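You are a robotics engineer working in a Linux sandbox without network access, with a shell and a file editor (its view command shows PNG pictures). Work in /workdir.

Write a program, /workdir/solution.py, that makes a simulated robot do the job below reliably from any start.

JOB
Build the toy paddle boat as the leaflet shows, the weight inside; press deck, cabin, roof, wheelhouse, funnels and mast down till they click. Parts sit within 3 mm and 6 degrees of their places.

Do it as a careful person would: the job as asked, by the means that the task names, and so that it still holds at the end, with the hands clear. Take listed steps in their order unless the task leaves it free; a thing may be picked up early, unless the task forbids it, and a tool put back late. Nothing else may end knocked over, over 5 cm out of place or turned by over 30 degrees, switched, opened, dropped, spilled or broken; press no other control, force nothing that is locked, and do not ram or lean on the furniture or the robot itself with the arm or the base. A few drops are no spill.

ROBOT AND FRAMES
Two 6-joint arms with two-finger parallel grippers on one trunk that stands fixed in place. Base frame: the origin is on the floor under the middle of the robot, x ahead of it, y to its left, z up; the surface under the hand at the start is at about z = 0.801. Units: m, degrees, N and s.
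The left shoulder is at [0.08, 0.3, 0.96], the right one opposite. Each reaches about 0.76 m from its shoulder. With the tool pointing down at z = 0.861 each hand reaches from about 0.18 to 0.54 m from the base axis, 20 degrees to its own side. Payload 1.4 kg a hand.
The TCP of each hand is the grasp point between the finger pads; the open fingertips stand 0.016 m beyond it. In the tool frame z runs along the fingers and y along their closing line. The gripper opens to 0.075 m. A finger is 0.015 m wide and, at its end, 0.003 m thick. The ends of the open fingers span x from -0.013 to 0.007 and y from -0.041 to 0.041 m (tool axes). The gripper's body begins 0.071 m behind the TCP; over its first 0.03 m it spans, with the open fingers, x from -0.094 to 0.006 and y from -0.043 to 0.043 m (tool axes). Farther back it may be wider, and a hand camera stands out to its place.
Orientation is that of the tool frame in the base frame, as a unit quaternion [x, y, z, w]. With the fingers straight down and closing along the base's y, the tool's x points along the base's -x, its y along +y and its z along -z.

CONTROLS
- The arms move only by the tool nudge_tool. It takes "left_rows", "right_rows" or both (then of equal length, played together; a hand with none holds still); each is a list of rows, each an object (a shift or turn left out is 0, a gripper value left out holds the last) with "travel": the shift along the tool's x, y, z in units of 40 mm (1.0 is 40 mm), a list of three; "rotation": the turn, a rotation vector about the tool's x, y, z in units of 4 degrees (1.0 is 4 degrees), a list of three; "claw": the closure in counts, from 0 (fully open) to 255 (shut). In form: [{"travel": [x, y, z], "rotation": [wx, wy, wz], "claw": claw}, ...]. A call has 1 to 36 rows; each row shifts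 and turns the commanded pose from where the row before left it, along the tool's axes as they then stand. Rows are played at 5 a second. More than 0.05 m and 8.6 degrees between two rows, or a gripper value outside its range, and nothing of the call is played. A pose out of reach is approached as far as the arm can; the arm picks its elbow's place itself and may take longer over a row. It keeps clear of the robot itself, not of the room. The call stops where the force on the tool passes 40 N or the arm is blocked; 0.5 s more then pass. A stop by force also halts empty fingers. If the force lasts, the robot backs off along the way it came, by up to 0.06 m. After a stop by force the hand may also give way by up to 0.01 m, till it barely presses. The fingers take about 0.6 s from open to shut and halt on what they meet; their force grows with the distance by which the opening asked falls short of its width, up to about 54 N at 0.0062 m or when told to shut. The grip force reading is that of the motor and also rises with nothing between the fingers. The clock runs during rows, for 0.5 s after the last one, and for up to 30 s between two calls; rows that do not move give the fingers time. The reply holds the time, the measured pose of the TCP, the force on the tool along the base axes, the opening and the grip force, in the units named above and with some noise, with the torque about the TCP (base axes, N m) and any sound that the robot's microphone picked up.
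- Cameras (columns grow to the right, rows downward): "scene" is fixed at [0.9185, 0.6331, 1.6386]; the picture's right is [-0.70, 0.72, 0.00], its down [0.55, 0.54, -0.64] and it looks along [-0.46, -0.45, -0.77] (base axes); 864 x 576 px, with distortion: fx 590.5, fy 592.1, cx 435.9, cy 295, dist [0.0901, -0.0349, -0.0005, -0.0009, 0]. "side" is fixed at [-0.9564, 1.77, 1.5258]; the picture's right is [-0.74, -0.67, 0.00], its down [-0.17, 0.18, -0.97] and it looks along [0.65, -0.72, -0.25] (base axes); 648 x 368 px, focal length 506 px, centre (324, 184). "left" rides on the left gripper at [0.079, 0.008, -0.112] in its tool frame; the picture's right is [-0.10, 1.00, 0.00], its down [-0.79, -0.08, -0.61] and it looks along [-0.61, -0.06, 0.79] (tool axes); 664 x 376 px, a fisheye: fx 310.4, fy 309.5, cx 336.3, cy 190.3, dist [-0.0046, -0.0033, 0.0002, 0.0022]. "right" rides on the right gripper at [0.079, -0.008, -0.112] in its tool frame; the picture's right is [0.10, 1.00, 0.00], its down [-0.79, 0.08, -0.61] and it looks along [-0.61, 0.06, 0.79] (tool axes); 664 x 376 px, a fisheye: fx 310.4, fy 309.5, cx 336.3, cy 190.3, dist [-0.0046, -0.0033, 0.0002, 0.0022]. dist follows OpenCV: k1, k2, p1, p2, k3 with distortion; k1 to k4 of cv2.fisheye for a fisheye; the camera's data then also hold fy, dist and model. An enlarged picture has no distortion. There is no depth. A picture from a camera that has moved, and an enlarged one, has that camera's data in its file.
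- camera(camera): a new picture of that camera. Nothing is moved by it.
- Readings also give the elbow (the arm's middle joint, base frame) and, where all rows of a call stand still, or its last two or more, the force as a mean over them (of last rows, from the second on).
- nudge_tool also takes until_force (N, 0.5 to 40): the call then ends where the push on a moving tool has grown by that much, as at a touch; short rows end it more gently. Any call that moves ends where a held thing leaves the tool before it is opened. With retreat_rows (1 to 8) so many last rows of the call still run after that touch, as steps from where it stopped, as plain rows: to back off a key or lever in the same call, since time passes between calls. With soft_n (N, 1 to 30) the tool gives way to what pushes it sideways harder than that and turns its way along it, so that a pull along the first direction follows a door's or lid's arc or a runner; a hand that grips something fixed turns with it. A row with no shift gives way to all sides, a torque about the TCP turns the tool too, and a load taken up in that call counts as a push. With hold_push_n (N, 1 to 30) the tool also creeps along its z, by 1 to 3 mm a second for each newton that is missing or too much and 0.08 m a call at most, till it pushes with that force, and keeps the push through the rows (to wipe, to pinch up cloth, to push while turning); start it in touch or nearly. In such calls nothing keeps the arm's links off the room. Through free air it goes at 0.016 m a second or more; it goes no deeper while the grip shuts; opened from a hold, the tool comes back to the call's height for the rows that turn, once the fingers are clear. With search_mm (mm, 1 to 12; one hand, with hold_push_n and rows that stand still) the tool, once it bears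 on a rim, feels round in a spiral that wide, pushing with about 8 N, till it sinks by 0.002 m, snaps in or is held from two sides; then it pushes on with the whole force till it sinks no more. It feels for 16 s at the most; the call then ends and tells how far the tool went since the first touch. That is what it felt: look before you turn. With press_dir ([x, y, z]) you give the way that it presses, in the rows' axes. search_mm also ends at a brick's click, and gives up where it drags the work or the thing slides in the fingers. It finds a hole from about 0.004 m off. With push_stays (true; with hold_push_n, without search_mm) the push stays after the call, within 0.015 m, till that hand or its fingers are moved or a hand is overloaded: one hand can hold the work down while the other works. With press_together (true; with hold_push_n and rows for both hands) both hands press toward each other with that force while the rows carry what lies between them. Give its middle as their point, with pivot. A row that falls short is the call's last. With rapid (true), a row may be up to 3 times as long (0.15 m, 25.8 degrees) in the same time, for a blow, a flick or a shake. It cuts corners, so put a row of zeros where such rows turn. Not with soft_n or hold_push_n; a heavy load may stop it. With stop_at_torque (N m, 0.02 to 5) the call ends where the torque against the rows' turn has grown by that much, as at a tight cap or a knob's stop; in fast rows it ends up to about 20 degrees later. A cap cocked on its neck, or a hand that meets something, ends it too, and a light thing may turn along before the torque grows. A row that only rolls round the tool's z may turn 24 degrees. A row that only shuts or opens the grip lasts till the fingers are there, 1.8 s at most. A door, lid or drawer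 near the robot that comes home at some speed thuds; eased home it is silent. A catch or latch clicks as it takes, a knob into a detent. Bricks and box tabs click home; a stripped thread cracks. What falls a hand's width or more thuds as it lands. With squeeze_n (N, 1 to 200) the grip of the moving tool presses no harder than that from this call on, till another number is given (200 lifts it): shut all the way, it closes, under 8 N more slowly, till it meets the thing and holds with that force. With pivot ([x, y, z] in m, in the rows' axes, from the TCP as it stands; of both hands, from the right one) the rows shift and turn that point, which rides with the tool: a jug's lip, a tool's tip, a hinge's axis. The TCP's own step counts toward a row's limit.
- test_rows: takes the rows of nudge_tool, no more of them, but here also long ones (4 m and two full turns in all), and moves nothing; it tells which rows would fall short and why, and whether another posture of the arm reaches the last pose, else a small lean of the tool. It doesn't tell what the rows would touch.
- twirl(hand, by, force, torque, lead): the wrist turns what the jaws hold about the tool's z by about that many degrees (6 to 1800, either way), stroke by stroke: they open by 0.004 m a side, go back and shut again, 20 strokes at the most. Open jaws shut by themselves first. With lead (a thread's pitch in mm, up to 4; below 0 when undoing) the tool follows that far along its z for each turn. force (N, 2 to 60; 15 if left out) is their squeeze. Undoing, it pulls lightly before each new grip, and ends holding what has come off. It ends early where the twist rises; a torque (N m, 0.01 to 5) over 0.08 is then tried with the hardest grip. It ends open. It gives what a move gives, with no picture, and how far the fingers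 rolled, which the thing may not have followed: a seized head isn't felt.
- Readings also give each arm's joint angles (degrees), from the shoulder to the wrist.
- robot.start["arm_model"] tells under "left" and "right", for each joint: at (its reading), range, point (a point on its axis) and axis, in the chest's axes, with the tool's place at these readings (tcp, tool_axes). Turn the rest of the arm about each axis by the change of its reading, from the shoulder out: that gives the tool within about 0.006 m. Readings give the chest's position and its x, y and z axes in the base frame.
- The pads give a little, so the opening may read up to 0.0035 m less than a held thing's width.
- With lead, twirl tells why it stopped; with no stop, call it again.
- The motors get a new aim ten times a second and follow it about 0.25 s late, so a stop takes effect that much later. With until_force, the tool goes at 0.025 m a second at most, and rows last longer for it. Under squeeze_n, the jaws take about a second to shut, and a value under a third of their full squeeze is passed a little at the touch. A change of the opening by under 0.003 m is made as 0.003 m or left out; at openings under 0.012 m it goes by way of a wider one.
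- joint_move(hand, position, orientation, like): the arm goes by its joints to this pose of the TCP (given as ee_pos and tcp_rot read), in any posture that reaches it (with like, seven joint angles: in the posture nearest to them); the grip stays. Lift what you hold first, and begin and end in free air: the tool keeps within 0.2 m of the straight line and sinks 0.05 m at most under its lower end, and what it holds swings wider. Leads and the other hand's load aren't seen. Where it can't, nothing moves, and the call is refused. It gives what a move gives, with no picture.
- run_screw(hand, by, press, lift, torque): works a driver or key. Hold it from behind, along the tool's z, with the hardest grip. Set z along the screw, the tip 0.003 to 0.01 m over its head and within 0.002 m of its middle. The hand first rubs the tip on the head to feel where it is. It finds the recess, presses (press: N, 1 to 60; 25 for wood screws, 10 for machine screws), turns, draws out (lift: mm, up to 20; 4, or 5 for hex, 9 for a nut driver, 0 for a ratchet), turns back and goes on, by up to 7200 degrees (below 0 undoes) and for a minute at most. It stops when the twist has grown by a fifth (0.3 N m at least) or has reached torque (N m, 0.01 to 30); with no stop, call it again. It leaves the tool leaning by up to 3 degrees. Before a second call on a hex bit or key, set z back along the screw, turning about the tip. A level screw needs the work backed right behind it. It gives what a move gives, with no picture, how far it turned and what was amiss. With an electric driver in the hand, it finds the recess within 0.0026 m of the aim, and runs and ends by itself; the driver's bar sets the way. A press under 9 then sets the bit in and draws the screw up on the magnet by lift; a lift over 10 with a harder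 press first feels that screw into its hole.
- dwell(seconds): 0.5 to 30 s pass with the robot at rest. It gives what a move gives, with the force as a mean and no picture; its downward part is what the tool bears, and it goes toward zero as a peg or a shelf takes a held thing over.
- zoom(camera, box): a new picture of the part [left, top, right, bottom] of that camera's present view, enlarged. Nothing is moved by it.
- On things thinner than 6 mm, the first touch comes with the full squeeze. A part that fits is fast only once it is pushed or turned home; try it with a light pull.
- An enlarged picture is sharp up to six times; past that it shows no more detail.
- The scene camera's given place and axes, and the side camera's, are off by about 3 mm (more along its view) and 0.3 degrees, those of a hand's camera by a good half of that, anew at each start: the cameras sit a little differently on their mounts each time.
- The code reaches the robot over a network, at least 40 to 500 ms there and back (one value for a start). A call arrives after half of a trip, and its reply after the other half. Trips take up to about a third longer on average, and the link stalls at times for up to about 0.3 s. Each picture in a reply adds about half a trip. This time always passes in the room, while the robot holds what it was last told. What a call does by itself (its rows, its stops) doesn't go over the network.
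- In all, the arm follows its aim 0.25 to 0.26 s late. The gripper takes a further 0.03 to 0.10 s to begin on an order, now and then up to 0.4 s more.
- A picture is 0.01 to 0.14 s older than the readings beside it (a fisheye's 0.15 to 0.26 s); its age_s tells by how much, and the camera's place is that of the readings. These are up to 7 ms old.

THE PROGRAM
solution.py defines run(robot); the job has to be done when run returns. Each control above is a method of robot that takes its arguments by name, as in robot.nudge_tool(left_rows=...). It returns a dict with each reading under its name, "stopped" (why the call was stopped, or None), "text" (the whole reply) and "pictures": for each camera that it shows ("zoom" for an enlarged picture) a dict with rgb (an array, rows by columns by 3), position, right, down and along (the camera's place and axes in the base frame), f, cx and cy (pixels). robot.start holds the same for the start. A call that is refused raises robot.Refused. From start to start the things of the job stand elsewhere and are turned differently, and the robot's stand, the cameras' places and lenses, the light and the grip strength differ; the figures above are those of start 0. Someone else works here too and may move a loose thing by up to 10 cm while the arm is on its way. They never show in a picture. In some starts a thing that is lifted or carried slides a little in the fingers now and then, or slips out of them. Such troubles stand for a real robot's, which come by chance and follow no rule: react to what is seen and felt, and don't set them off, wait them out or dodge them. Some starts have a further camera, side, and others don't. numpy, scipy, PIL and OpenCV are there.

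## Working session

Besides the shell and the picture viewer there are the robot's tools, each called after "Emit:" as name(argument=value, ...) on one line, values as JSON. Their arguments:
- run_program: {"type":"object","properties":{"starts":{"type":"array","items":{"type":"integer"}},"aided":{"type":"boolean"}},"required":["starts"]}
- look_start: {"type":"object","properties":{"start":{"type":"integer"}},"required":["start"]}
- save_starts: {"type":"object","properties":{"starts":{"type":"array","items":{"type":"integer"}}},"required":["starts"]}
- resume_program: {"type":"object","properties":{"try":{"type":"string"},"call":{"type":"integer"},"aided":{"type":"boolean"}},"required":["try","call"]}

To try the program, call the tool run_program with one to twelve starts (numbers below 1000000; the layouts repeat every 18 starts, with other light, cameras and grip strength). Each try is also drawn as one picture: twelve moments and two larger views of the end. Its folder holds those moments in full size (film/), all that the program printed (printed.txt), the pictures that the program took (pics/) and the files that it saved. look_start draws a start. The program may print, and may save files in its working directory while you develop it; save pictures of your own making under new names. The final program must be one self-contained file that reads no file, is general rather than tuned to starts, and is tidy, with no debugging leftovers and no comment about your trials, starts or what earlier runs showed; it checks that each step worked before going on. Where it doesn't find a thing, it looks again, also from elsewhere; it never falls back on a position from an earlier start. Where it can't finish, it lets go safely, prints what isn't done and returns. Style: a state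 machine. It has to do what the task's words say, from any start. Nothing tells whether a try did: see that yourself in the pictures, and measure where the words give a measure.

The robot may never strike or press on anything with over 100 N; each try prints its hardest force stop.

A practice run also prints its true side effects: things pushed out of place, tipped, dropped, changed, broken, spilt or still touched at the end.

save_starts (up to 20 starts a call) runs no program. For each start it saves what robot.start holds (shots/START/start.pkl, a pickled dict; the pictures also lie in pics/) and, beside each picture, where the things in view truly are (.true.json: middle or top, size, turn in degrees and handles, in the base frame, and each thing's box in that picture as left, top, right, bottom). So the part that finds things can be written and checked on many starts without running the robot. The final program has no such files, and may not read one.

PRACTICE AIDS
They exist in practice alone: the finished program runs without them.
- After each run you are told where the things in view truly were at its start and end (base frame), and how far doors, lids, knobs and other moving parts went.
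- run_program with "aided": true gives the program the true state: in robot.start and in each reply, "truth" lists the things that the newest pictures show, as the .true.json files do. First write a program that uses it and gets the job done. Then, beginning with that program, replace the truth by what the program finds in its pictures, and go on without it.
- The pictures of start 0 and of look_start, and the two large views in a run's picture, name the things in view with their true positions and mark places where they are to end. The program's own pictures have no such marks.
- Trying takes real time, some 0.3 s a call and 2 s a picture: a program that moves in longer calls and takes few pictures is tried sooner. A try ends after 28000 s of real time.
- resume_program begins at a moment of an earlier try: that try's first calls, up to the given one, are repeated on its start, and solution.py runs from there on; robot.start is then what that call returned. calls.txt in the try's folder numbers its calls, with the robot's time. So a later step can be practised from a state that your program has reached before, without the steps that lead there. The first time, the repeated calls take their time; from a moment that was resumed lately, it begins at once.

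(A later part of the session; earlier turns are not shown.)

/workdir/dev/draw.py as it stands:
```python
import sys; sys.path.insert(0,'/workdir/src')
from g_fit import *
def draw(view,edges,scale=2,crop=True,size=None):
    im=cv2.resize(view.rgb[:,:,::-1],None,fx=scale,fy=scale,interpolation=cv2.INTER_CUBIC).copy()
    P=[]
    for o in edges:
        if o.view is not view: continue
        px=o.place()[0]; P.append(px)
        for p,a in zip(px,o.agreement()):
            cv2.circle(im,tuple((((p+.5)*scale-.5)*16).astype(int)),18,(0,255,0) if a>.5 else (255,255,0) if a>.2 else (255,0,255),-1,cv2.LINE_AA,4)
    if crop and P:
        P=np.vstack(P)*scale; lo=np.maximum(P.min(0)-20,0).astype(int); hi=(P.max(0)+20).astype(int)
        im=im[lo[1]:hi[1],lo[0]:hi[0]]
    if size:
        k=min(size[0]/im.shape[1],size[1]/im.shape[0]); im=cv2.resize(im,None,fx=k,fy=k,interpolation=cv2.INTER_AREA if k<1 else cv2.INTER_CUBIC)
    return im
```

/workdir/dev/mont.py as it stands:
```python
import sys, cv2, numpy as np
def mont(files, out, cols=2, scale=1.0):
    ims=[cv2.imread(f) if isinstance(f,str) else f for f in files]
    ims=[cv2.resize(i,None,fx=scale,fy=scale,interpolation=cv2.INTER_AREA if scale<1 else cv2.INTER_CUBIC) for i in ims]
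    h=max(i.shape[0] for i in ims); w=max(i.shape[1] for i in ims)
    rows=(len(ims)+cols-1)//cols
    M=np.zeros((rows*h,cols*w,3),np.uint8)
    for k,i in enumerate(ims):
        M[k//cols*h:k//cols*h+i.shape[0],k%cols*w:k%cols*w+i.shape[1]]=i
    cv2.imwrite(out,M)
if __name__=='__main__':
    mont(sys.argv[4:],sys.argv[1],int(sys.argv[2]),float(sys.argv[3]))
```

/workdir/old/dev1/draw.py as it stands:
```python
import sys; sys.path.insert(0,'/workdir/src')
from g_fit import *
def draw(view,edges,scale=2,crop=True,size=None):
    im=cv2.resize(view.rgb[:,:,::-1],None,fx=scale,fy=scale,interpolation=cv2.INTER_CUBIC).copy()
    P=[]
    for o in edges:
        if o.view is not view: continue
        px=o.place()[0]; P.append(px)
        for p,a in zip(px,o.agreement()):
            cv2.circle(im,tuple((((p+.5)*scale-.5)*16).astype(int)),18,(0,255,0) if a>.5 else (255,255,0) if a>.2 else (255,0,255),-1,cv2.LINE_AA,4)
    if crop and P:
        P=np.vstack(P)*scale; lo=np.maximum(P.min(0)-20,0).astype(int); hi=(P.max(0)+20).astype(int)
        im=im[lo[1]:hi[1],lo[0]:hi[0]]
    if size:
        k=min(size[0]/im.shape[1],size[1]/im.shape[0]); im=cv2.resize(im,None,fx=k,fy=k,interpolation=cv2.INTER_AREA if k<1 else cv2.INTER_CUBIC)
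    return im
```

```bash
cd /workdir && cat src/l_plan.py src/j_arm.py
```

```text
from k_world import *  # build: drop


# ----------------------------------------------------------------------------
# Planning: free room, routes, viewpoints and grips
# ----------------------------------------------------------------------------

TRUNK_FRONT = 0.135
HANDY, EASY_REACH = np.array([0.38, -0.03]), 0.5


def hand_corners(width):
    """The hand's outermost points in tool axes."""
    fingers = [shape.corners + way * Y * width / 2 + Z * MM for way, shape in FINGER_SHAPES.items()]
    return np.vstack([*fingers, PALM_SHAPE.corners])


def hand_skin(width):
    fingers = [shape.edge_points[::5] + way * Y * width / 2 for way, shape in FINGER_SHAPES.items()]
    return np.vstack([hand_corners(width), *fingers, PALM_SHAPE.edge_points])


class Room:
    """What is in an arm's way at the moment, but for some parts."""

    def __init__(self, world, arm, *but):
        self.arm, self.backdrop, self.to_board = arm, world.backdrop.shape, inverse(world.board.pose)
        bodies = world.fixtures + [part for part in world.known if {arm.held, *but}.isdisjoint(part.lineage())]
        self.skins = [(body.centre, body.shape.radius, apply(body.pose, body.shape.skin)) for body in bodies]
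        self.other_balls = world.other(arm).balls(world.other(arm).q)

    def points_near(self, middle, radius):
        near = [skin for centre, size, skin in self.skins if length(centre - middle) < radius + size + FAR]
        return np.vstack([np.zeros((0, 3)), *near])

    def height(self, points):
        """How far the lowest of the points is above the board or the counter."""
        points = apply(self.to_board, points)
        return (points[..., 2] - ground_height(points, 2 * MM)).min(-1)

    def hand_gap(self, tool, width):
        """How far the hand is from the parts and from what stands behind the board."""
        points = apply(inverse(tool), self.points_near(apply(tool, (0, 0, -0.08)), 0.12))
        gaps = [shape.gap(points - way * Y * width / 2) for way, shape in FINGER_SHAPES.items()]
        behind = self.backdrop.gap(apply(self.to_board @ tool, hand_skin(width)))
        return min(*gaps, PALM_SHAPE.gap(points) - 2 * MM, behind)

    def arm_gap(self, q, with_other=True):
        """For each posture, how far the arm is from the trunk, from itself, from the counter and from the other arm."""
        balls, count = self.arm.balls(q), len(HAND_BALLS)

        def apart(these, radii, those, their_radii):
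            distances = np.linalg.norm(these[..., :, None, :] - those[..., None, :, :], axis=-1)
            return (distances - radii[:, None] - their_radii).min((-1, -2))

        hand, radii = balls[..., :count, :], BALL_RADII[:count]
        gaps = [(hand[..., 0] - radii).min(-1) - TRUNK_FRONT, apart(hand, radii, balls[..., -4:, :], BALL_RADII[-4:]),
                self.height(balls[..., count:-4, :]) - 0.05]
        if with_other:
            gaps.append(apart(balls, BALL_RADII, self.other_balls, BALL_RADII))
        return np.min(gaps, 0)

    def body_gap(self, shape, where):
        """How far a body is from the parts, from the board and from what stands behind it."""
        corners, near = apply(where, shape.corners), self.points_near(apply(where, shape.centre), shape.radius)
        return min(shape.gap(apply(inverse(where), near)), self.height(corners), self.backdrop.gap(apply(self.to_board, corners)))

    def wrist_gap(self, q):
        return self.body_gap(WRIST_SHAPE, self.arm.links(q)[1].pose)

    def gap(self, q):
        """How far the arm, and what it holds, is from everything in one posture."""
        arm, tool = self.arm, self.arm.tool(q)
        gaps = [self.arm_gap(q), self.wrist_gap(q), self.hand_gap(tool, arm.width), self.height(apply(tool, hand_corners(arm.width)))]
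        return min(*gaps, self.body_gap(arm.held.shape, tool @ arm.held.local) if arm.held else FAR)


def straight(start, goal, pitch=0.015):
    """Poses along the straight way, without the start."""
    step = difference(goal, start)
    count = 1 + int(max(length(step[:3]) / pitch, length(step[3:]) / (8.2 * DEG)))
    return nudged(start, step * np.arange(1, count + 1)[:, None] / count)


def route(room, goal):
    """The lowest free way to the goal's joints, and by how much it comes too close to something, if it does."""
    arm = room.arm
    first, last = arm.tool(arm.q), arm.tool(goal)
    along = np.linspace(0, 1, 2 + int(max(abs(goal - arm.q).max() / (7 * DEG), length(last[:3, 3] - first[:3, 3]) / 0.028)))[:, None]
    swing = arm.tool(arm.q + along * (goal - arm.q))
    line = pose(swing[:, :3, :3], first[:3, 3] + along * (last[:3, 3] - first[:3, 3]))
    ends, best = [(first[:3, 3], room.gap(arm.q)), (last[:3, 3], room.gap(goal))], (None, math.inf)
    for rise, across in itertools.product((0, 0.03, 0.06, 0.09, 0.13, 0.18, 0.25), (line, swing)):
        across = across.copy()
        across[:, 2, 3] = np.maximum(across[:, 2, 3], min(first[2, 3], last[2, 3]) + rise)
        way = arm.nearest_joints(np.concatenate([straight(first, across[0]), across[1:], straight(across[-1], last)]))
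        tools, shortfall = arm.tool(way), 0
        for k in RANDOM.permutation(len(way)):
            wanted = min(15 * MM, *[gap - 2 * MM + 0.15 * length(tools[k, :3, 3] - end) for end, gap in ends])
            shortfall = max(shortfall, wanted - room.gap(way[k]))
            if shortfall > best[1]:
                break
        best = min(best, (way, shortfall), key=lambda choice: choice[1])
        if not shortfall:
            break
    return best


def viewpoints(room, point, distances, elevations):
    """Postures in which the hand's camera looks at the point past its fingers, and the camera's place in each."""
    arm, sight = room.arm, turn(-Y * 16 * DEG) @ Z
    azimuth, elevation, roll, distance = grid(np.arange(-135, 136, 15), elevations, (-25, 0, 25), distances).reshape(-1, 4).T
    rotations = (axis_turns(2, azimuth * DEG) @ axis_turns(1, (elevation - 74) * DEG) @ FINGERS_DOWN
                 @ turn(sight * roll[:, None] * DEG))
    eyes = point - distance[:, None] * (rotations @ sight)
    q, reach = arm.joints(pose(rotations, eyes - rotations @ arm.camera.local[:3, 3]))
    free = (reach > 3 * DEG) & (room.arm_gap(q) > 0.025)
    return q[free], eyes[free]


# The room that may be left between an open finger and its part, and how deep a plan may let a fingertip touch
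LEEWAYS, GRAZE = np.array([8, 5.5, 3.5]) * MM, 1.2 * MM


@dataclass
class Grip:
    """The tool's pose in a part's frame, and the part's width between the pads."""
    tool: np.ndarray
    width: float
    cost: float

    @property
    def openings(self):
        """With which the hand may come and go, from the widest."""
        return np.minimum(self.width + 2 * LEEWAYS, OPEN)

    def fits(self, width):
        return -4.5 * MM < width - self.width < 3 * MM


@cache
def grips_of(kind):
    """Every way of holding a part of this kind in which the hand touches it with the pads alone."""
    grips, tried = [], np.zeros((0, 4, 4))
    for hold, angle, way in itertools.product(kind.holds, range(0, 360, 15), (1, -1)):
        closing = way * hold.closing
        along = turn(hold.closing * angle * DEG) @ unit(np.cross(hold.closing, X if abs(closing[2]) > 0.5 else Z))
        middle = pose(np.c_[np.cross(closing, along), closing, along], np.array(hold.point) * MM)
        if (abs(tried - middle).max((1, 2)) < 1e-5).any():
            continue
        tried = np.concatenate([tried, kind.turns @ middle])
        for x, z, cost in hold.spots:
            grip = Grip(middle @ pose(position=(-x * MM, 0, -z * MM)), hold.width * MM, hold.cost + cost)
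            skin = apply(inverse(grip.tool), kind.shape.skin)
            gaps = (shape.gap(skin - side * Y * width / 2) for side, shape in FINGER_SHAPES.items()
                    for width in (grip.width + 4 * MM, grip.openings[0]))
            if PALM_SHAPE.gap(skin) > 6 * MM and all(gap > MM for gap in gaps):
                grips.append(grip)
    return grips


@dataclass
class Transfer:
    """One carry: the tool's pose in the part's frame, and the part's pose on the board or in the frame of its home."""
    arm: Arm
    part: Part
    grip: Grip
    grasp: np.ndarray
    onto: Frame
    place: np.ndarray
    opening_before: float
    opening_after: float
    cost: float

    @property
    def goal(self):
        return (self.part.home if self.onto is self.part.support else self.onto.pose) @ self.place


def free_places(world, part):
    """Poses in which the part can be put down on the board, with room round it and within easy reach."""
    pitch, corner = 4 * MM, np.array([-0.3, -0.6, 0])

    def cells(points):
        return tuple(np.moveaxis(np.clip((points - corner)[..., :2] / pitch, 0, (149, 299)).astype(int), -1, 0))

    room, kind = Room(world, world.arms[0], part), part.kind
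    free = np.ones((150, 300), np.uint8)
    free[cells(apply(room.to_board, room.points_near(world.board.pose[:3, 3], 1)))] = 0
    free[cells(np.r_[BOARD_HALF * MM, 0])[0]:] = 0
    free = cv2.distanceTransform(cv2.morphologyEx(free, cv2.MORPH_OPEN, None, iterations=2), cv2.DIST_L2, 3) * pitch
    spots, places = grid(np.arange(-0.075, 0.08, 0.005), np.arange(-0.39, 0.4, 0.01), [0]).reshape(-1, 3), []
    outline, remoteness = part.shape.skin[::1 + len(part.shape.skin) // 150], abs(apply(world.board.pose, spots)[:, 0] - HANDY[0])
    for rest in kind.rests[kind.rests[:, 2, 2] > -0.9][:2]:
        for yaw in [0] if kind.is_round and rest[2, 2] > 0.9 else range(0, 360, 30):
            poses = pose(turn(Z * yaw * DEG), spots) @ rest
            outlines = apply(poses, outline)
            gaps = free[cells(outlines)].min(1) * (ground_height(outlines) == 0).all(1)
            merit = np.where(gaps > 8 * MM, np.minimum(gaps, 0.035) - 0.25 * remoteness, -1)
            while merit.max() > -1:
                places.append(world.board.pose @ poses[merit.argmax()])
                merit[np.linalg.norm(spots - spots[merit.argmax()], axis=1) < 0.1] = -1
    return places


class GripPlanner:
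    """Finds the cheapest chain of carries from where a part is to where it is wanted.

    A hold is (place, side, grip, turn of the part). Its clearances are checked only when a chain would use it.
    """

    REGRIP = 4.0

    def __init__(self, world, part, shunned, ignored=None):
        self.world, self.part, self.shunned = world, part, shunned
        self.rooms, self.grips = [Room(world, arm, part, ignored) for arm in world.arms], grips_of(world.kind_of(part))
        holder = world.holder
        if holder:
            self.grips = self.grips + [Grip(inverse(part.local), holder.width + 0.5 * MM, 0)]
        self.tools = part.kind.turns @ np.array([grip.tool for grip in self.grips])[:, None]
        self.corners = np.array([apply(grip.tool, hand_corners(grip.openings[-1])) for grip in self.grips])
        self.places, self.costs, self.endings, self.openings, self.seat = [], [], [], {}, None
        self.add_place(part.pose)
        if holder:
            hold = world.arms.index(holder), len(self.grips) - 1, 0
            self.costs[0].fill(np.inf)
            self.costs[0][hold], self.openings[(0, *hold)] = 0, holder.width

    def add_place(self, place, ending=np.inf):
        """Note a pose that the part may have, how awkward each hold is there, and the cost of leaving it there."""
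        uphill = place[2] @ self.part.kind.turns
        heights = (self.corners @ uphill[:, :3].T).min(1) + uphill[:, 3] - self.world.board.pose[2, 3]
        above = heights > ground_height(apply(self.rooms[0].to_board, place[:3, 3]), -0.03) - GRAZE
        tools, costs = place @ self.tools[above], np.full((2, *above.shape), np.inf)
        lean = np.arccos(np.clip(-tools[:, 2, 2], -1, 1))
        for cost, arm in zip(costs, self.world.arms):
            if length(place[:3, 3] - arm_base(arm.name)) < 0.78:
                reach = arm.joints(tools)[1] / DEG
                cost[above] = np.where(reach > 1, 4 * np.maximum(1 - reach / 15, 0) ** 3 + 0.8 * lean**2, np.inf)
        self.places.append(place)
        self.costs.append(costs)
        self.endings.append(ending)

    def press_costs(self):
        """A wrist that is bent too far can't press the part home: then the part has to be taken anew on its seat."""
        tools = self.places[self.seat] @ self.tools
        strain = np.array([abs(wind_up(arm.name, arm.joints(tools)[0])).max(-1) for arm in self.world.arms]) * FIRM_PUSH / MOST_WIND_UP
        return np.where(strain < 1, 2 * strain**2, strain * (10 if self.part.presses else 3))

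    def crowding(self, place, side, grip, turned):
        """The cost of a hold for how close the hand comes to other things, and the opening at which that is least."""
        room, tool, grip = self.rooms[side], self.places[place] @ self.tools[grip, turned], self.grips[grip]
        above = shifted(tool, Z * (self.part.kind.depth + 12 * MM if place == self.seat else 5 * MM))
        q, reach = room.arm.joints(np.array([tool, above]))
        if reach.min() < 0 or min(*room.arm_gap(q, False), room.wrist_gap(q[0])) < 8 * MM or room.hand_gap(tool, grip.width) < 0:
            return np.inf, OPEN
        best = -np.inf, OPEN
        for opening, leeway in zip(grip.openings, LEEWAYS):
            leeway = min(leeway, 3 * (room.height(apply(tool, hand_corners(opening))) + GRAZE))
            if leeway > max(best[0], 0):
                gaps = [room.hand_gap(shifted(tool, -back * tool[:3, 2]), opening) for back in (0, 0.04)]
                best = max(best, (min(leeway, *gaps), opening))
        failures = sum(length(difference(tool, other) / spread(12, 12)) < 1 for other in self.shunned)
        return (np.inf if best[0] < -GRAZE else 4 * max(1 - best[0] / (7 * MM), 0) ** 2.5 + 1.5 * failures), best[1]

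    def cheapest_chain(self, links):
        """Its cost and its holds, two a carry. The links are the costs at the best turn, by place, side and grip."""
        links, fixed = links.reshape(len(links), -1), np.tile([grip.cost + self.REGRIP for grip in self.grips], 2)
        total, came_from = np.r_[0, np.full(len(links) - 1, np.inf)], {}
        for _ in range(min(4, len(links) - 1)):
            taken = total[:, None] + links
            left = taken.min(0) + fixed + links
            for place in np.flatnonzero(left.min(1) < total):
                total[place], hold = left[place].min(), left[place].argmin()
                came_from[place] = taken[:, hold].argmin(), *divmod(hold, len(self.grips))
        chain, place = [], np.argmin(total + self.endings)
        while place in came_from:
            before, side, grip = came_from[place]
            chain = [(end, side, grip, self.costs[end][side, grip].argmin()) for end in (before, place)] + chain
            place = before
        return np.min(total + self.endings), chain

    def first_transfer(self):
        links = np.array([costs.min(2) for costs in self.costs])
        while True:
            cost, chain = self.cheapest_chain(links)
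            fresh = [hold for hold in chain if hold not in self.openings]
            if not fresh:
                break
            for place, side, grip, turned in fresh:
                extra, self.openings[place, side, grip, turned] = self.crowding(place, side, grip, turned)
                self.costs[place][side, grip, turned] += extra
                links[place, side, grip] = self.costs[place][side, grip].min()
        self.result = cost, chain  # build: drop
        if not chain:
            return None
        (_, side, grip, taken), (place, _, _, left) = chain[:2]
        turns, on_board = self.part.kind.turns, self.rooms[0].to_board @ self.places[place]
        onto, where = (self.part.support, np.eye(4)) if place == self.seat else (self.world.board, on_board)
        return Transfer(self.world.arms[side], self.part, self.grips[grip], self.tools[grip, taken], onto,
                        where @ turns[left] @ inverse(turns[taken]), self.openings[chain[0]], self.openings[chain[1]], cost)

    def to_seat(self):
        """The first carry on the part's way to its seat, or None."""
        self.seat = len(self.places)
        self.add_place(shifted(self.part.home, Z * self.part.kind.drop), 0)
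        self.costs[self.seat] = 1.5 * self.costs[self.seat] + self.part.kind.clicks * self.press_costs()
        transfer = self.first_transfer()
        return transfer if transfer and transfer.cost < 2 * self.REGRIP + 1 else self.by_the_board(lambda place: np.inf)

    def by_the_board(self, ending):
        """The first carry if the part may be put down on the board; ending gives the cost of leaving it at a place."""
        for place in free_places(self.world, self.part):
            self.add_place(place, ending(place[:3, 3]))
        return self.first_transfer()


def reach_to(point):
    return min(length((point - arm_base(name))[:2]) for name in SIDE)


def next_transfer(world, part, shunned):
    """The next carry towards seating a part: of the part, of a boat that stands too far off, or of what is in the way."""
    hull, held = world.hull, world.holder and world.holder.held
    far = reach_to(hull.pose[:3, 3])

    def nearer(place):
        return 30 * length(place[:2] - HANDY) if held or reach_to(place) < far - 0.03 else np.inf

    def aside(place):
        return 40 * sum(max(0.15 - length(place - body.centre), 0) for body in (part, hull))

    if held is hull or not held and far > EASY_REACH and len(shunned) < 3 and grips_of(world.kind_of(hull)):
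        transfer = GripPlanner(world, hull, shunned).by_the_board(nearer)
        if transfer or held:
            return transfer
    transfer = GripPlanner(world, part, shunned).to_seat() if held in (None, part) else None
    if held:
        return transfer or GripPlanner(world, held, shunned).by_the_board(aside)
    cost = transfer.cost if transfer else np.inf
    for other in world.parts[1:] if cost > 4 * GripPlanner.REGRIP else []:
        near = min(length(other.centre - point) for point in (part.centre, part.home[:3, 3])) < 0.13
        if near and other.parent is world.board and other is not part:
            without = GripPlanner(world, part, shunned, other).to_seat()
            if without and without.cost + 1.5 * GripPlanner.REGRIP < cost:
                return GripPlanner(world, other, shunned).by_the_board(aside) or transfer
    return transfer
from i_find import *  # build: drop


# ----------------------------------------------------------------------------
# An arm: its readings, and where its hand and camera truly are
# ----------------------------------------------------------------------------

OPEN = 0.075
FINGER_SHAPES, PALM_SHAPE, WRIST_SHAPE = {way: finger_shape(way) for way in (1, -1)}, palm_shape(), wrist_shape()
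FOREARM_SHAPE = Shape(prism(circle(40, sides=8), 0, FOREARM / MM, OTHER), spacing=100)
JOINT_PLAY = np.radians([0.2, 0.2, 0.25, 0.4, 0.4, 0.25])

# Balls that enclose the hand: middle in tool axes and radius, in millimetres
HAND_BALLS = np.array([(-5, 38, -5, 24), (-5, -38, -5, 24), (-20, 45, -50, 38), (-20, -45, -50, 38), (-65, 40, -75, 42),
                       (-65, -40, -75, 42), (-35, 0, -100, 50), (-44, 0, -165, 50), (35, 0, -127, 25), (82, 0, -125, 26)]) * MM
BALL_RADII = np.r_[HAND_BALLS[:, 3], np.full(9, 0.052)]


class Arm:
    def __init__(self, name, belief, start):
        self.name, self.belief = name, belief
        self.base, self.hand = Frame(pose(position=arm_base(name))), Frame(np.eye(4), shape=PALM_SHAPE)
        self.fingers = [Frame(np.eye(4), self.hand, shape) for shape in FINGER_SHAPES.values()]
        self.offsets, self.play, self.stretch_error = Errors(), Errors(), Errors()
        self.read(start)
        self.lens = start["pictures"][name]
        self.mount = inverse(forward(name, self.q)[0]) @ camera_pose(self.lens)
        self.camera = Frame(self.mount, self.hand)
        self.last_seen, self.held = self.q, None
        self.halt()
        belief.reset(self.base, spread([12, 5, 5], [0.5, 0.7, 0.5]))
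        belief.reset(self.offsets, np.radians([0.5, 1, 1.2, 3, 2, 2.5]))
        belief.reset(self.play, JOINT_PLAY)
        belief.reset(self.stretch_error, spread([8, 1.5, 1.5], 0.01))
        belief.reset(self.camera, spread(2, 0.2))
        self.predict()

    def halt(self):
        """Note that the arm's command stands where the arm does."""
        self.aim = self.target = self.q
        self.sent, self.trim = forward(self.name, self.q)[0], np.zeros(6)

    def read(self, reply):
        def reading(key):
            return np.array(reply[f"{self.name}_{key}"])

        self.q = solve_joints(self.name, pose(Rotation.from_quat(reading("tcp_rot")).as_matrix(), reading("ee_pos")))[0]
        self.width = float(reading("width"))
        self.force = reading("force")  # dev
        self.hand.local = self.tool(self.q)
        for way, finger in zip(FINGER_SHAPES, self.fingers):
            finger.local = pose(position=way * Y * self.width / 2)

    def read_picture(self, picture):
        self.q = solve_joints(self.name, camera_pose(picture) @ inverse(self.mount))[0]
        self.hand.local = self.tool(self.q)

    def predict(self):
        """Tell the belief how sure the hand's pose is after the moves since the last picture."""
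        moved_by = abs(self.q - self.last_seen).max()
        kept = math.exp(-moved_by / (30 * DEG)) * (0.9 if moved_by > 0.2 * DEG else 0.98)
        self.play.local, self.last_seen = kept * self.play.local, self.q
        self.hand.local = self.tool(self.q)
        by_joints, by_base = jacobian(self.name, self.q), np.eye(6)
        by_base[:3, 3:] = -skew(self.hand.local[:3, 3] - self.base.local[:3, 3])
        play = JOINT_PLAY * max(1, length(self.stretch_error.local) / 0.012)
        self.belief.reset(self.play, play * math.sqrt(1 - kept**2), {self.play: kept * np.eye(6)})
        self.belief.reset(self.hand, spread(0.15, 0.06), {self.offsets: by_joints, self.play: by_joints, self.base: by_base,
                                                          self.stretch_error: stretch(self.q) * np.eye(6)})

    def unsettle(self):
        self.belief.loosen(self.base, spread([8, 5, 3], 0.3))
        self.belief.loosen(self.stretch_error, spread([10, 0, 0], 0))
        self.belief.loosen(self.play, 2 * JOINT_PLAY)
        self.predict()

    @property
    def to_world(self):
        return self.base.local @ pose(position=-arm_base(self.name))

    @property
    def errors(self):
        return self.offsets.local + self.play.local

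    def drift(self, q):
        return stretch(q) * self.stretch_error.local[:3]

    def tool(self, q):
        """Where the tool truly is at these joint readings."""
        return self.to_world @ shifted(forward(self.name, q + self.errors)[0], self.drift(q))

    def joints(self, tool):
        """The joint readings that bring the tool truly there, and their room to the limits."""
        tool, q = inverse(self.to_world) @ tool, self.q
        for _ in range(2 + int(length(self.stretch_error.local) / 0.01)):
            q, room = solve_joints(self.name, shifted(tool, -self.drift(q)), self.errors)
        return q, room

    def nearest_joints(self, tool):
        """Where the tool is out of reach as it stands, it leans outwards as far as it has to."""
        leans, outwards = np.arange(0, 45, 1.5) * DEG, tool[..., None, :3, 3] - self.base.local[:3, 3]
        turns = turn((unit(np.cross(outwards, Z)) * leans[:, None]).reshape(-1, 3)).reshape(*tool.shape[:-2], -1, 3, 3)
        q, room = self.joints(pose(turns @ tool[..., None, :3, :3], tool[..., None, :3, 3]))
        best = np.argmax(np.minimum(room, 0) - 0.05 * leans, -1)
        return np.clip(np.take_along_axis(q, best[..., None, None], -2)[..., 0, :], JOINT_LOW, JOINT_HIGH)

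    def balls(self, q):
        """The middles of balls that enclose the hand, the wrist's yaw motor, the forearm (four) and the upper arm (four)."""
        tool, points, axes = forward(self.name, q + self.errors)
        shoulder, elbow, wrist = points[..., 1:2, :], points[..., 2:3, :], points[..., 3:4, :]
        along = np.arange(4)[:, None] / 4
        middles = [apply(tool, HAND_BALLS[:, :3]), (points + 0.06 * axes)[..., 4:5, :],
                   wrist + (elbow - wrist) * along, elbow + (shoulder - elbow) * along]
        return apply(self.to_world, np.concatenate(middles, -2) + self.drift(q)[..., None, :])

    def links(self, q):
        """The forearm and the wrist as bodies."""
        _, points, axes = forward(self.name, q + self.errors)
        elbow, wrist, centre = points[2:5] + self.drift(q)
        return [Frame(self.to_world @ pose(np.c_[np.cross(unit(run), axes[3]), -axes[3], unit(run)], start), shape=shape)
                for shape, start, run in ((FOREARM_SHAPE, elbow, wrist - elbow), (WRIST_SHAPE, wrist, centre - wrist))]

    def box_round(self, point, radius):
        """The part of the hand camera's fisheye picture that holds a ball."""
        local = apply(inverse(self.camera.pose), point)
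        size = np.array(self.lens["rgb"].shape[1::-1])
        middle = unit(local[:2]) * angle_between(local, Z) * self.lens["f"] + (self.lens["cx"], self.lens["cy"])
        half = np.clip(math.atan2(radius, length(local)) * self.lens["f"], 56, 260) * np.array([1, 0.5])
        middle = np.clip(middle, half, size - half)
        return [int(round(edge)) for edge in (*(middle - half), *(middle + half))]
```

```bash
cd /workdir && cat src/d_shapes.py && cat dev/t40.py dev/tile.py dev/rs.py dev/both
```

```text
from c_mesh import *  # build: drop


# ----------------------------------------------------------------------------
# The kit. A part stands on z = 0 with x towards the bow, as it does on the boat
# ----------------------------------------------------------------------------

HALF_OUTLINE = np.array([(97.9, 2.8), (94.4, 8.2), (82.6, 20.4), (65.3, 31.8), (45.3, 38.9),
                         (20.4, 42), (-30.1, 42), (-74.2, 41.0), (-80.1, 36.0)])
BOAT_OUTLINE = np.vstack([HALF_OUTLINE, HALF_OUTLINE[::-1] * (1, -1)])
HULL_TOP, POCKET_FLOOR, FORK_FLOOR, DECK_TOP, CABIN_TOP = 36.2, 24.0, 35.0, 4.5, 34
ROOF_UNDER, ROOF_TOP, MAST_SHOULDER = 9.6, 14.5, 61.8
STERN_PEG, BOW_PEG, FORK_X = -61.1, 63.8, -110.1
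FUNNEL_X, FUNNEL_Y, WHEELHOUSE_X = -24.2, 15.0, 20.6
BOARD_HALF, BOARD_THICKNESS, LEAFLET_HALF = np.array([118, 430]), 8, 213


def peg(at, radius, low, high, chamfer, paint):
    return loft(rounds([(radius, low), (radius, high - chamfer), (radius - chamfer, high)], at, 16), paint)


def hull_shape():
    pocket = rectangle(20.5, 10.6)
    sections = [(0, 86.0, 70.1, -0.0), (6, 92.3, 83.8, 0.3), (14, 96.7, 93.1, 0.1), (24, 99.2, 98.2, -0.0)]
    rings = [level(BOAT_OUTLINE * (long, wide) / 100 + (aft, 0), z) for z, long, wide, aft in sections]
    rings.append(level(BOAT_OUTLINE, HULL_TOP))
    body = (walls(rings, RED) + walls([level(pocket, HULL_TOP), level(pocket, POCKET_FLOOR)], RED)
            + lid(rings[0][::-1], RED) + lid(level(pocket, POCKET_FLOOR), RED)
            + lid(rings[-1], RED, [level(pocket, HULL_TOP)]))
    solids = [body, peg((STERN_PEG, 0), 4.5, HULL_TOP, 55, 1.4, RED), peg((BOW_PEG, 0), 3.9, HULL_TOP, 55, 1.4, RED)]
    prong = np.array([(3.5, FORK_FLOOR), (3.6, 43.7), (1.6, 47.0)])
    prong = np.vstack([prong, prong[::-1] * (-1, 1)])
    for y in np.array([-1, 1]) * 30.5:
        solids.append(prism(rectangle(21.9, 3.4, at=(-100, y)), 24.3, FORK_FLOOR, RED))
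        for x in FORK_X + np.array([-1, 1]) * 7.3:
            solids.append(sideways(prong + (x, 0), *(y + np.array([-1, 1]) * 3.3), RED))
    return Shape(*solids, spacing=2)


def weight_shape():
    inner, outer, chamfer = rectangle(19.0, 9.0), rectangle(20, 10), 1.5
    return Shape(loft([level(inner, 0), level(outer, chamfer), level(outer, 22 - chamfer), level(inner, 22)], STEEL))


def deck_shape():
    holes = [circle(5.3, (STERN_PEG, 0), 16), circle(4.8, (BOW_PEG, 0), 16)]
    plate = walls([level(BOAT_OUTLINE, 0), level(BOAT_OUTLINE, DECK_TOP)], YELLOW)
    for hole in holes:
        plate += walls([level(hole, DECK_TOP), level(hole, 0)], YELLOW)
    plate += lid(level(BOAT_OUTLINE, DECK_TOP), YELLOW, [level(hole, DECK_TOP) for hole in holes])
    plate += lid(level(BOAT_OUTLINE, 0)[::-1], YELLOW, [level(hole, 0) for hole in holes])
    boss = rectangle(29.7, 17.9)
    return Shape(plate, loft([level(boss, DECK_TOP), level(boss, 16.5), level(rectangle(28.8, 16.9), 19)], YELLOW),
                 spacing=2)


def ring_shape():
    upper = [(15.3, 7.0), (12.2, 10), (7.8, 10), (5.2, 7.5)]
    profile = [(radius, 10 - z) for radius, z in upper[::-1]] + upper
    faces = walls(rounds(profile + profile[:1], sides=20), WHITE)
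    stripe = [(i // 2 % 20 + 1) % 5 < 2 and 1 <= i // 40 <= 5 for i in range(len(faces))]
    return Shape([(triangle, RED if red else WHITE) for (triangle, _), red in zip(faces, stripe)])


def wheel_shape():
    """The wheel lies about its own origin, with the axle along z."""
    inside, outside = 20.1, 23.0
    half = [prism(circle(21.8, sides=32), inside, outside, GREEN), peg((0, 0), 3.0, outside, 36.9, 0.4, GREEN)]
    paddles = prism(circle(19, sides=16), -inside, inside, GREEN)
    return Shape(*half, *[moved(solid, (180, 0, 0)) for solid in half], fillers=[paddles])


def cabin_shape():
    outer, inner = rectangle(36, 24, 4.8), np.repeat(rectangle(30.8, 18.8), 5, axis=0)
    rings = [level(inner, 0), *[level(outer, z) for z in (0, 1, 7, CABIN_TOP)], level(inner, CABIN_TOP), level(inner, 0)]
    solids = [walls(rings, [WHITE, WHITE, BLUE, WHITE, WHITE, WHITE])]
    for x, about in itertools.product(np.array([-1, 0, 1]) * 21.0, (0, 180)):
        for radius, out, paint in ((6.3, 2410, YELLOW), (4.6, 2420, NAVY)):
            porthole = lid(level(circle(radius, (x, 22.9), 12), out / 100), paint)
            solids.append(moved(moved(porthole, (90, 0, 0)), (0, 0, about)))
    return Shape(*solids, spacing=2)


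def roof_shape():
    boss, cap = [rectangle(half, half, at=(WHEELHOUSE_X, 0)) for half in (8.9, 8.0)]
    return Shape(prism(rectangle(41, 28, 6.4), ROOF_UNDER, ROOF_TOP, BLUE),
                 prism(rectangle(30, 18), 0, ROOF_UNDER, BLUE),
                 loft([level(boss, ROOF_TOP), level(boss, 25.4), level(cap, 27.3)], BLUE),
                 *[peg((FUNNEL_X, y), 4.0, ROOF_TOP, 29.5, 1.2, BLUE) for y in (-FUNNEL_Y, FUNNEL_Y)])


def wheelhouse_shape():
    sill, eaves = 14.5, 26.8

    def square(half, corner, z):
        return level(rectangle(half, half, corner), z)

    solids = [loft([square(14.7, 1.7, z) for z in (0, sill)], WHITE),
              loft([square(14.7, 1.1, z) for z in (sill, eaves)], WHITE),
              loft([square(15.6, 1, eaves), square(16.3, 2, 27.4), square(16.5, 2, 29.5), square(16.2, 1, 30)], RED)]
    window = moved(lid(level(rectangle(10.1, 4.6, at=(0, 19.4)), 15), NAVY), (90, 0, 0))
    return Shape(*solids, *[moved(window, (0, 0, about)) for about in (0, 90, 180, 270)])


def funnel_shape():
    radius, band, cap = 9.1, 36.0, 9.9
    profile = [(4.5, 15), (4.4, 2), (5.7, 0), (radius, 0), (radius, band), (9.2, band), (cap, 43.0), (9.0, 44)]
    return Shape(loft(rounds(profile), [ORANGE] * 4 + [NAVY] * 3))


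def mast_shape():
    foot, shaft, pin = 9.6, 6.1, 3.1
    profile = [(foot, 0), (foot, 16.7), (7.6, 18.7), (shaft, 18.7), (shaft, 61.2), (5.6, MAST_SHOULDER),
               (pin, MAST_SHOULDER), (pin, 79.6), (2.0, 81)]
    return Shape(loft(rounds(profile, sides=16), WHITE))


def flag_shape():
    outer, mouth, bore = 6.9, 4.7, 3.5
    profile = [(mouth, 0), (outer, 0), (outer, 17), (mouth, 17), (bore, 15.9), (bore, 1), (mouth, 0)]
    pennant = sideways([(6, 1.3), (26.8, 8.7), (6, 16.0)], *(np.array([-1, 1]) * 1.0), GREEN)
    return Shape(walls(rounds(profile, sides=16), GREEN), pennant, spacing=1)


# ----------------------------------------------------------------------------
# The work place, in the axes of the board's top: x to the back, y to the left
# ----------------------------------------------------------------------------

def block(x, y, z, paint):
    """A box between the limits given for each axis."""
    return prism(np.array([(x[1], y[1]), (x[0], y[1]), (x[0], y[0]), (x[1], y[0])]), *z, paint)


def board_shape():
    """Where the leaflet's foot runs beside the mat's edge, the two are hard to tell apart: a filler hides that stretch."""
    outline = rectangle(*BOARD_HALF, 11.2)
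    rim = walls([level(outline, -BOARD_THICKNESS), level(outline, 0)], OTHER)
    foot = block((115, 125), (-LEAFLET_HALF, LEAFLET_HALF), (0, 2), OTHER)
    return Shape(lid(level(outline, 0), MAT), fillers=[rim, foot], spacing=5)


def fixture_shapes():
    """The two rails and the pin on the board, and the jars and brush heads that stand close behind it."""
    rails = [block((-69, -11), (y - 3, y + 3), (0, 7), BEIGE) for y in (273, 307)]
    posts = [((-50, 387), 3, 13), ((176, -286), 28, 91), ((176, -397), 22, 25), ((165, 269), 8, 69), ((165, 299), 8, 69)]
    return [Shape(*rails), *[Shape(prism(circle(radius, at, 16), -8, top, OTHER)) for at, radius, top in posts]]


def backdrop_shape():
    """The room kept free for the leaflet on its stand and for the things that lie farther behind the board."""
    leaflet = sideways([(120, -8), (500, -8), (500, 270), (310, 270), (120, 6)], -LEAFLET_HALF, LEAFLET_HALF, OTHER)
    rows = [(153, (-560, -445), 25), (160, (320, 455), 0), (160, (455, 800), 38), (205, (-800, 800), 40), (260, (-800, 800), 200)]
    return Shape(leaflet, *[block((front, 500), span, (-8, top), OTHER) for front, span, top in rows], spacing=100)


# ----------------------------------------------------------------------------
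# The hand, in tool axes
# ----------------------------------------------------------------------------

def finger_shape(way):
    """The finger on the side of +y (way 1) or -y (way -1), with its pad at y = 0."""
    sections = [(-66, -95, 6.5, 3.6, 31.0), (-51, -95, 6.5, 3.3, 28.0), (-40, -56.2, 5.7, 3.0, 18.9),
                (-12.4, -29.9, 5.6, 0.8, 7.6), (13.3, -7.8, 6.2, 0.0, 2.5), (14.9, -4.5, 3.9, 0.1, 2.0)]
    rings = [level(np.array([(front, out), (back, out), (back, pad), (front, pad)])[::way] * (1, way), z)
             for z, back, front, pad, out in sections]
    return Shape(loft(rings[2:4], BLACK), loft(rings[3:], BLACK), fillers=[loft(rings[:3], BLACK)], spacing=1)


def palm_shape():
    camera = moved(block((-14, 14), (-22, 22), (-14, 14), BLACK), (0, -38, 0), (82, 0, -125))
    return Shape(block((-96, 7), (-54, 54), (-104, -64), BLACK), prism(circle(33, (-44, 0), 10), -205, -104, BLACK),
                 block((-20, 72), (-15, 15), (-136, -119), BLACK), camera, spacing=6)


def wrist_shape():
    """The wrist's two motors: the origin is on the pitch axis, z points to the yaw axis and x along it."""
    yaw_motor = moved(prism(circle(37, sides=8), 30, 95, BLACK), (0, 90, 0), (0, 0, WRIST_LINK / MM))
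    return Shape(prism(circle(44, sides=8), -35, 45, BLACK), yaw_motor, spacing=15)
"""weight (or other part) spotting in survey views: true quality vs best phantom. t40.py half [index]"""
from rs import *
import re
half=int(sys.argv[1]); k=int(sys.argv[2]) if sys.argv[2:] else 1; T=[];P=[]; tops=[]
ims=[]
def crop(v,part,T,txt,at=None):
    im=np.clip(v.rgb[:,:,::-1]*1.5,0,255).astype(np.uint8).copy(); b=Frame(T,shape=part.shape)
    c,dep=v.project(apply(T if at is None else at,part.shape.centre)); h=int(2.2*part.shape.radius*v.focal/dep)
    im=cv2.resize(cv2.getRectSubPix(im,(2*h,2*h),tuple(np.clip(c,0,v.size-1).tolist())),(240,240),interpolation=cv2.INTER_CUBIC)
    for p in (Outline(v,b,[b]).place()[0]-np.clip(c,0,v.size-1))*120/h+120: cv2.circle(im,tuple(p.astype(int).tolist()),1,(0,255,0),-1)
    cv2.putText(im,txt+' '+d.split('start')[1],(5,20),0,.6,(255,255,255),2); ims.append(im); np.save('/tmp/ims%d.npy'%half,ims)
np.save('/tmp/ims%d.npy'%half,np.zeros((0,240,240,3),np.uint8))
for d in sorted(glob.glob('/workdir/runs/02[0-2]_*'))[half::2]:
    R=Rec(d); name=nm(World(R.start()).parts[k]); txt=open(d+'/out.txt').read()
    m=re.search(r' p(\d+) FETCH '+name+r'[\s\S]*? p(\d+) +grasp miss',txt); n1=int(re.search(r' p(\d+) FETCH',txt).group(1))
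    if not m: continue
    ref=look(R,int(m.group(2)))
    if ref['parts'][k][1] is None: continue
    true=inverse(ref['board'])@ref['parts'][k][1]; row=[]; ph=[]
    for l in [l for l in R.looks if 4<l['n']<=min(n1,18)]:
        w=restore(R,l); V=[v.freeze(w.board) for v in R.views(w,l)]; part=w.parts[k]
        for p,r in zip(w.parts,look(R,n1)['parts']):
            if r[1] is not None and not w.knows(p) and EASIEST_FIRST.index(p.kind)<=EASIEST_FIRST.index(part.kind): w.place(p,w.board.pose@inverse(look(R,n1)['board'])@r[1],w.board,LYING)
        w.place(part,w.board.pose@true,w.board,LYING); where=part.pose
        key=[t for t in l['truth'] if t.split()[-1][:7]==name]
        if key and length(np.subtract(l['truth'][key[0]]['centre'],ref['truth'][key[0]]['centre']))>.004: continue
        s=find_part(part.kind,V,w.board,[w.board,*w.fixtures,*w.known]); ph.append(s.quality if s else 0)
        if s and s.quality>.4: crop(V[0],part,s.pose,'P%.2f'%s.quality)
        V[0].mask(w.board,[b for b in w.known if b is not part])
        if V[0].sample(apply(part.pose,part.shape.corners))[2].all() and length(V[0].eye-part.centre)<.42:
            s=w.spot(part,V,0); row.append(s.quality*(1 if length(part.centre-apply(where,part.shape.centre))<.008 else -1) if s else 0)
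            if row[-1]<.5: crop(V[0],part,part.pose,'T%.2f'%row[-1],where)
            c=V[0].project(apply(where,part.shape.centre)+Z*.0105)[0].astype(int); tops.append(np.array(tints((V[0].rgb[c[1]-2:c[1]+3,c[0]-2:c[0]+3]*V[0].gain).mean((0,1)))))
    T+=row; P+=ph
    if min(row,default=1)<.45 or max(ph,default=0)>.33: print(d[-11:],np.array(row),np.array(ph))
print('true',len(T),np.percentile(T,[0,5,10,25,50]),'phantom',len(P),np.percentile(P,[50,75,90,97,100]),'cpu %.0f'%time.process_time())
np.save('/tmp/tops%d.npy'%half,tops)
import numpy as np,cv2
I=list(np.concatenate([np.load('/tmp/ims%d.npy'%h) for h in (0,1)]))[:24]; I+=[I[0]*0]*(-len(I)%6)
cv2.imwrite('/workdir/v/a.png',np.vstack([np.hstack(I[k:k+6]) for k in range(0,len(I),6)]))
"""restore a World from a record"""
from rec import *
def restore(R,r):
    w=World(R.start())
    for a,d in zip(w.arms,r['arms']):
        a.q,a.width=d['q'],d['width']; a.base.local,a.offsets.local,a.play.local,a.camera.local,a.hand.local=d['base'],d['offsets'],d['play'],d['camera'],d['hand']; a.stretch_error.local=d.get('stretch_error',np.zeros(6)); a.halt(); a.last_seen=a.q
        for way,f in zip(FINGER_SHAPES,a.fingers): f.local=pose(position=way*Y*a.width/2)
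        for f in (a.base,a.offsets,a.camera): w.belief.reset(f,spread(.01,.01))
    w.board.local=r['board']; w.belief.reset(w.board,spread(.01,.01))
    for p,(nme,where,done,held) in zip(w.parts,r['parts']):
        if where is None: continue
        arm=min(w.arms,key=lambda a:length(a.hand.pose[:3,3]-where[:3,3]))
        w.place(p,where,arm.hand if held else p.support if done else w.board,spread(1,1)); p.done=done
        if held: arm.held=p
    return w
def look(R,n): return [l for l in R.looks if l['n']==n][0]
#!/bin/bash
s=$1; shift; cd /workdir/dev; (timeout 550 python $s 0 "$@" > /tmp/o0 2>&1 &  timeout 550 python $s 1 "$@" > /tmp/o1 2>&1; wait); cat /tmp/o0 /tmp/o1
```

```bash
cd /workdir && ls runs | grep -E "start(17|35|53)$"; grep -E "spot weight|PLAN|SETBACK|opening|in hand|above|SEARCH" runs/022_start53/out.txt | cut -c1-170 | head -70
```

```text
006_start17
018_start17
022_start53
  31 c16 p8   spot weight ('0.26', ([ -19.9, -103.7, 0. ]), ([-0. , 0.7, 0.7]))
  31 c16 p8   spot weight ('0.30', ([ 130.2, -178.7, 3.6]), ([ 0.2, -0.3, 0.9]))
  58 c22 p11   spot weight ('0.29', ([ 1.6, -78.5, -0. ]), ([ 0., -0., 1.]))
  58 c22 p11 SEARCH weight
  65 c24 p12   spot weight ('0.29', ([ 152.8, -207.1, -8. ]), ([ 0., -0., 1.]))
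  65 c24 p12   spot weight ('0.29', ([ 152.9, -207.2, -8. ]), ([ 0., -0., 1.]))
  74 c26 p13   spot weight ('0.27', ([134.3, -65.6, 14. ]), ([-0.1, 0.9, -0.3]))
  78 c28 p14   spot weight ('0.26', ([-36.6, -89.1, 9.9]), ([-0.1, 1. , -0.1]))
  78 c28 p14   spot weight ('0.33', ([-143.3, 6.3, -0.7]), ([0.1, 0.1, 1. ]))
  87 c30 p15   spot weight ('0.25', ([121.2, 21.6, 12.1]), ([ 0.3, -0.8, 0.6]))
  94 c32 p16   spot weight ('0.46', ([ -6. , 469.4, 2. ]), ([-0., 1., 0.]))
  94 c32 p16   spot weight ('0.46', ([ -6. , 469.4, 2. ]), ([-0., 1., 0.]))
 104 c34 p17   spot weight ('0.28', ([32.1, 3.9, -0. ]), ([0., 0., 1.]))
 108 c36 p18   spot weight ('0.28', ([30.6, 8.1, 3.3]), ([-0.5, -0.2, 0.9]))
 108 c36 p18   spot weight ('0.30', ([30. , 4.9, 5. ]), ([-0.4, -0.2, 0.9]))
 119 c39 p19   spot weight ('0.24', ([-23.9, -99.9, 0. ]), ([-0., -0., 1.]))
 126 c41 p20   spot weight ('0.24', ([ 18.6, -291.3, -0. ]), ([-0., -0., 1.]))
 126 c41 p20   spot weight ('0.24', ([ 15.8, -286.7, -0. ]), ([-0., -0., 1.]))
 132 c43 p21   spot weight ('0.23', ([ -25. , -100.6, 0. ]), ([-0., -0., 1.]))
 132 c43 p21   spot weight ('0.21', ([ -3.8, -84.4, -0. ]), ([ 0., -0., 1.]))
 132 c43 p21   spot weight ('0.23', ([ 15.7, -52.3, -0. ]), ([-0., 0., 1.]))
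 132 c43 p21 SEARCH weight
 144 c45 p22   spot weight ('0.26', ([112.8, -93.2, 21.9]), ([ 0.1, 0.7, -0.7]))
 144 c45 p22   spot weight ('0.36', ([132.3, -93. , 17.3]), ([-0.2, 0.7, -0.7]))
 152 c47 p23   spot weight ('0.43', ([27.7, -1.9, 0. ]), ([-0., -0., 1.]))
 152 c47 p23   PLAN weight right cost 6.6 width 40 to hull [0.8 0.9] [47. 56.]
 156 c48 p23       opening 47.0 46.6
 165 c53 p25   spot weight ('0.20', ([88.4, 38.2, 7.8]), ([-0.1, 1. , 0.2]))
 167 c54 p25 SEARCH weight
 172 c56 p26   spot weight ('0.35', ([29.6, 2.7, -0.4]), ([-0.3, 0. , 1. ]))
 172 c56 p26   spot weight ('0.32', ([ 17.4, -26.1, -0.4]), ([0.3, 0.2, 0.9]))
 178 c58 p27   spot weight ('0.37', ([-133.9, 271.7, -7.9]), ([ 0., -0., 1.]))
 183 c60 p28   spot weight ('0.36', ([-133.9, 271.4, -8. ]), ([ 0., -0., 1.]))
 183 c60 p28   spot weight ('0.37', ([-133.9, 272.2, -8. ]), ([ 0., -0., 1.]))
 189 c62 p29   spot weight ('0.31', ([-133.9, -280.5, -8.1]), ([ 0., -0., 1.]))
 197 c64 p30   spot weight ('0.27', ([ 129.2, -191.2, 5. ]), ([ 0.1, -0.3, 0.9]))
 197 c64 p30   spot weight ('0.26', ([-19.4, -96.6, -0. ]), ([0., 0., 1.]))
 203 c66 p31   spot weight ('0.24', ([ 127.4, -192.4, 1.4]), ([ 0. , -0.2, 1. ]))
 209 c68 p32   spot weight ('0.24', ([ -2.7, -80.9, -0. ]), ([ 0., -0., 1.]))
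 209 c68 p32   spot weight ('0.24', ([145.6, 203.5, -1.7]), ([ 0.5, -0.4, 0.8]))
 220 c70 p33   spot weight ('0.25', ([ 130.2, -195.7, 3.1]), ([ 0.1, -0.3, 0.9]))
 226 c72 p34   spot weight ('0.42', ([ -2.6, 456. , -8. ]), ([-0., -0., 1.]))
 226 c72 p34   spot weight ('0.42', ([ -2.6, 456. , -7.9]), ([-0., -0., 1.]))
 235 c74 p35   spot weight ('0.28', ([ 22.9, -17.8, 0.4]), ([-0.4, -0.1, 0.9]))
 235 c74 p35   spot weight ('0.30', ([ 19. , -37.9, 0. ]), ([-0., 0., 1.]))
 235 c74 p35   spot weight ('0.28', ([ 19. , -37.4, 0. ]), ([ 0., -0., 1.]))
 235 c74 p35 SEARCH weight
 246 c76 p36   spot weight ('0.37', ([ -5.1, 466.5, 2. ]), ([-0., 1., 0.]))
 246 c76 p36   spot weight ('0.38', ([ -5.1, 466.5, 2. ]), ([-0., 1., 0.]))
 255 c78 p37   spot weight ('0.35', ([127.9, 118.5, 3.7]), ([-0.6, -0.4, 0.6]))
 260 c80 p38   spot weight ('0.32', ([-130.6, 479.3, -2.2]), ([-0. , 0.4, 0.9]))
 260 c80 p38   spot weight ('0.30', ([-131.1, 487.7, -2.9]), ([0.3, 0.4, 0.9]))
 269 c82 p39   spot weight ('0.25', ([135.4, 66.5, 10. ]), ([ 0., 1., -0.]))
 277 c84 p40   spot weight ('0.26', ([129.9, 58.6, 3.5]), ([-0.4, -0.3, 0.9]))
 277 c84 p40   spot weight ('0.27', ([129.6, 49.2, -3.6]), ([-0.4, -0.2, 0.9]))
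 288 c86 p41   spot weight ('0.21', ([-141.9, 77.1, -8. ]), ([-0., 0., 1.]))
 294 c88 p42   spot weight ('0.34', ([-133.9, -267.9, -8. ]), ([-0., -0., 1.]))
 294 c88 p42   spot weight ('0.32', ([ -27.8, -102. , -0. ]), ([0., 0., 1.]))
 300 c90 p43   spot weight ('0.35', ([-129. , -266.7, -3.2]), ([ 0.3, -0.4, 0.9]))
 305 c92 p44   spot weight ('0.56', ([ -3.6, 454.1, -8.2]), ([0., 0., 1.]))
 305 c92 p44   PLAN weight left cost 6.5 width 40 to hull [29.8 30.5] [56. 56.]
 308 c93 p44       opening 56.0 56.099999999999994
 320 c101 p46       opening 0.0 39.699999999999996
 331 c106 p48   in hand [-0.6 -0.2 -2.6 1. 1.6 -0.4]
 339 c114 p52   above [ 0.6 0.4 4.5 0.2 -0.2 -0. ]
 353 c121 p54   in hand [-0.8 -0.1 -2.9 0.8 1.8 -0.6]
 361 c129 p58   above [-0.5 0.4 2. -0.1 0.1 -0.1]
 374 c136 p60   in hand [-0.7 -0.2 -3. 1.1 1.8 -0.8]
 382 c144 p64   above [ 0.4 -0.1 3.5 -0.3 0.1 0.1]
 396 c149 p64 SETBACK the weight does not go onto its seat
```

```bash
cd /workdir/dev && cat show.py rec.py && timeout 100 python show.py 022 53 3 0.6 6 16 34 36 44 45
```

```text
"""show.py run start cols scale n n n ..."""
import sys,glob
from mont import mont
d=glob.glob('/workdir/runs/%03d_start%s'%(int(sys.argv[1]),sys.argv[2]))[0]
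mont([d+'/o%03d.jpg'%int(i) for i in sys.argv[5:]],'/workdir/v/a.png',int(sys.argv[3]),float(sys.argv[4]))
"""recorded runs: looks.pkl + pics"""
import os; os.environ['OPENBLAS_NUM_THREADS']='1'
import sys,glob,json,pickle,time; sys.path.insert(0,'/workdir/src')
from n_machine import *
from draw import draw
from mont import mont
np.set_printoptions(precision=2,suppress=True,linewidth=170)
def mmdeg(d): return np.r_[d[:3] / MM, d[3:] / DEG]
def nm(b): return b.kind.name.split()[-1][:7] if isinstance(b, Part) else 'board' if b.shape.radius > .3 else 'finger'
def picture(f):
    p=json.load(open(f[:-4]+'.json')); p['rgb']=cv2.imread(f)[:,:,::-1].copy(); return p
class Rec:
    def __init__(s,run,start=None):
        s.d=run if start is None else glob.glob('/workdir/runs/%03d_start%d'%(run,start))[0]; s.looks=[]
        with open(s.d+'/looks.pkl','rb') as f:
            while True:
                try: s.looks.append(pickle.load(f))
                except Exception: break
        F=sorted(glob.glob(s.d+'/pics/*_zoom.png'),key=lambda f:int(f.split('/')[-1].split('_')[0]))
        for l in s.looks:
            for k,v in enumerate(l['views']): v['n']=l['n']-len(l['views'])+k+1; v['file']=F[v['n']-1] if v['n']<=len(F) else None
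    def pic(s,v): return picture(v['file'])
    def start(s):
        if os.path.exists(s.d+'/start.pkl'): r=pickle.load(open(s.d+'/start.pkl','rb'))
        else: r=pickle.load(open('/workdir/shots/%s/start.pkl'%s.d.split('start')[-1],'rb'))
        r['pictures']={h:picture(s.d+'/pics/000_%s.png'%h) for h in SIDE}
        return r
    def views(s,w,look):
        for a,r in zip(w.arms,look['arms']):
            T=forward(a.name,r['q'])[0]
            a.read({a.name+'_tcp_rot':Rotation.from_matrix(T[:3,:3]).as_quat(),a.name+'_ee_pos':T[:3,3],a.name+'_width':r['width'],a.name+'_force':[0,0,0]})
        return [w.view(w.arms[v['arm']=='right'],s.pic(v)) for v in look['views']]
def agr(edges): return ' '.join('%s %.2f'%(nm(b),agreement([o for o in edges if o.body is b])) for b in dict.fromkeys(o.body for o in edges))
```

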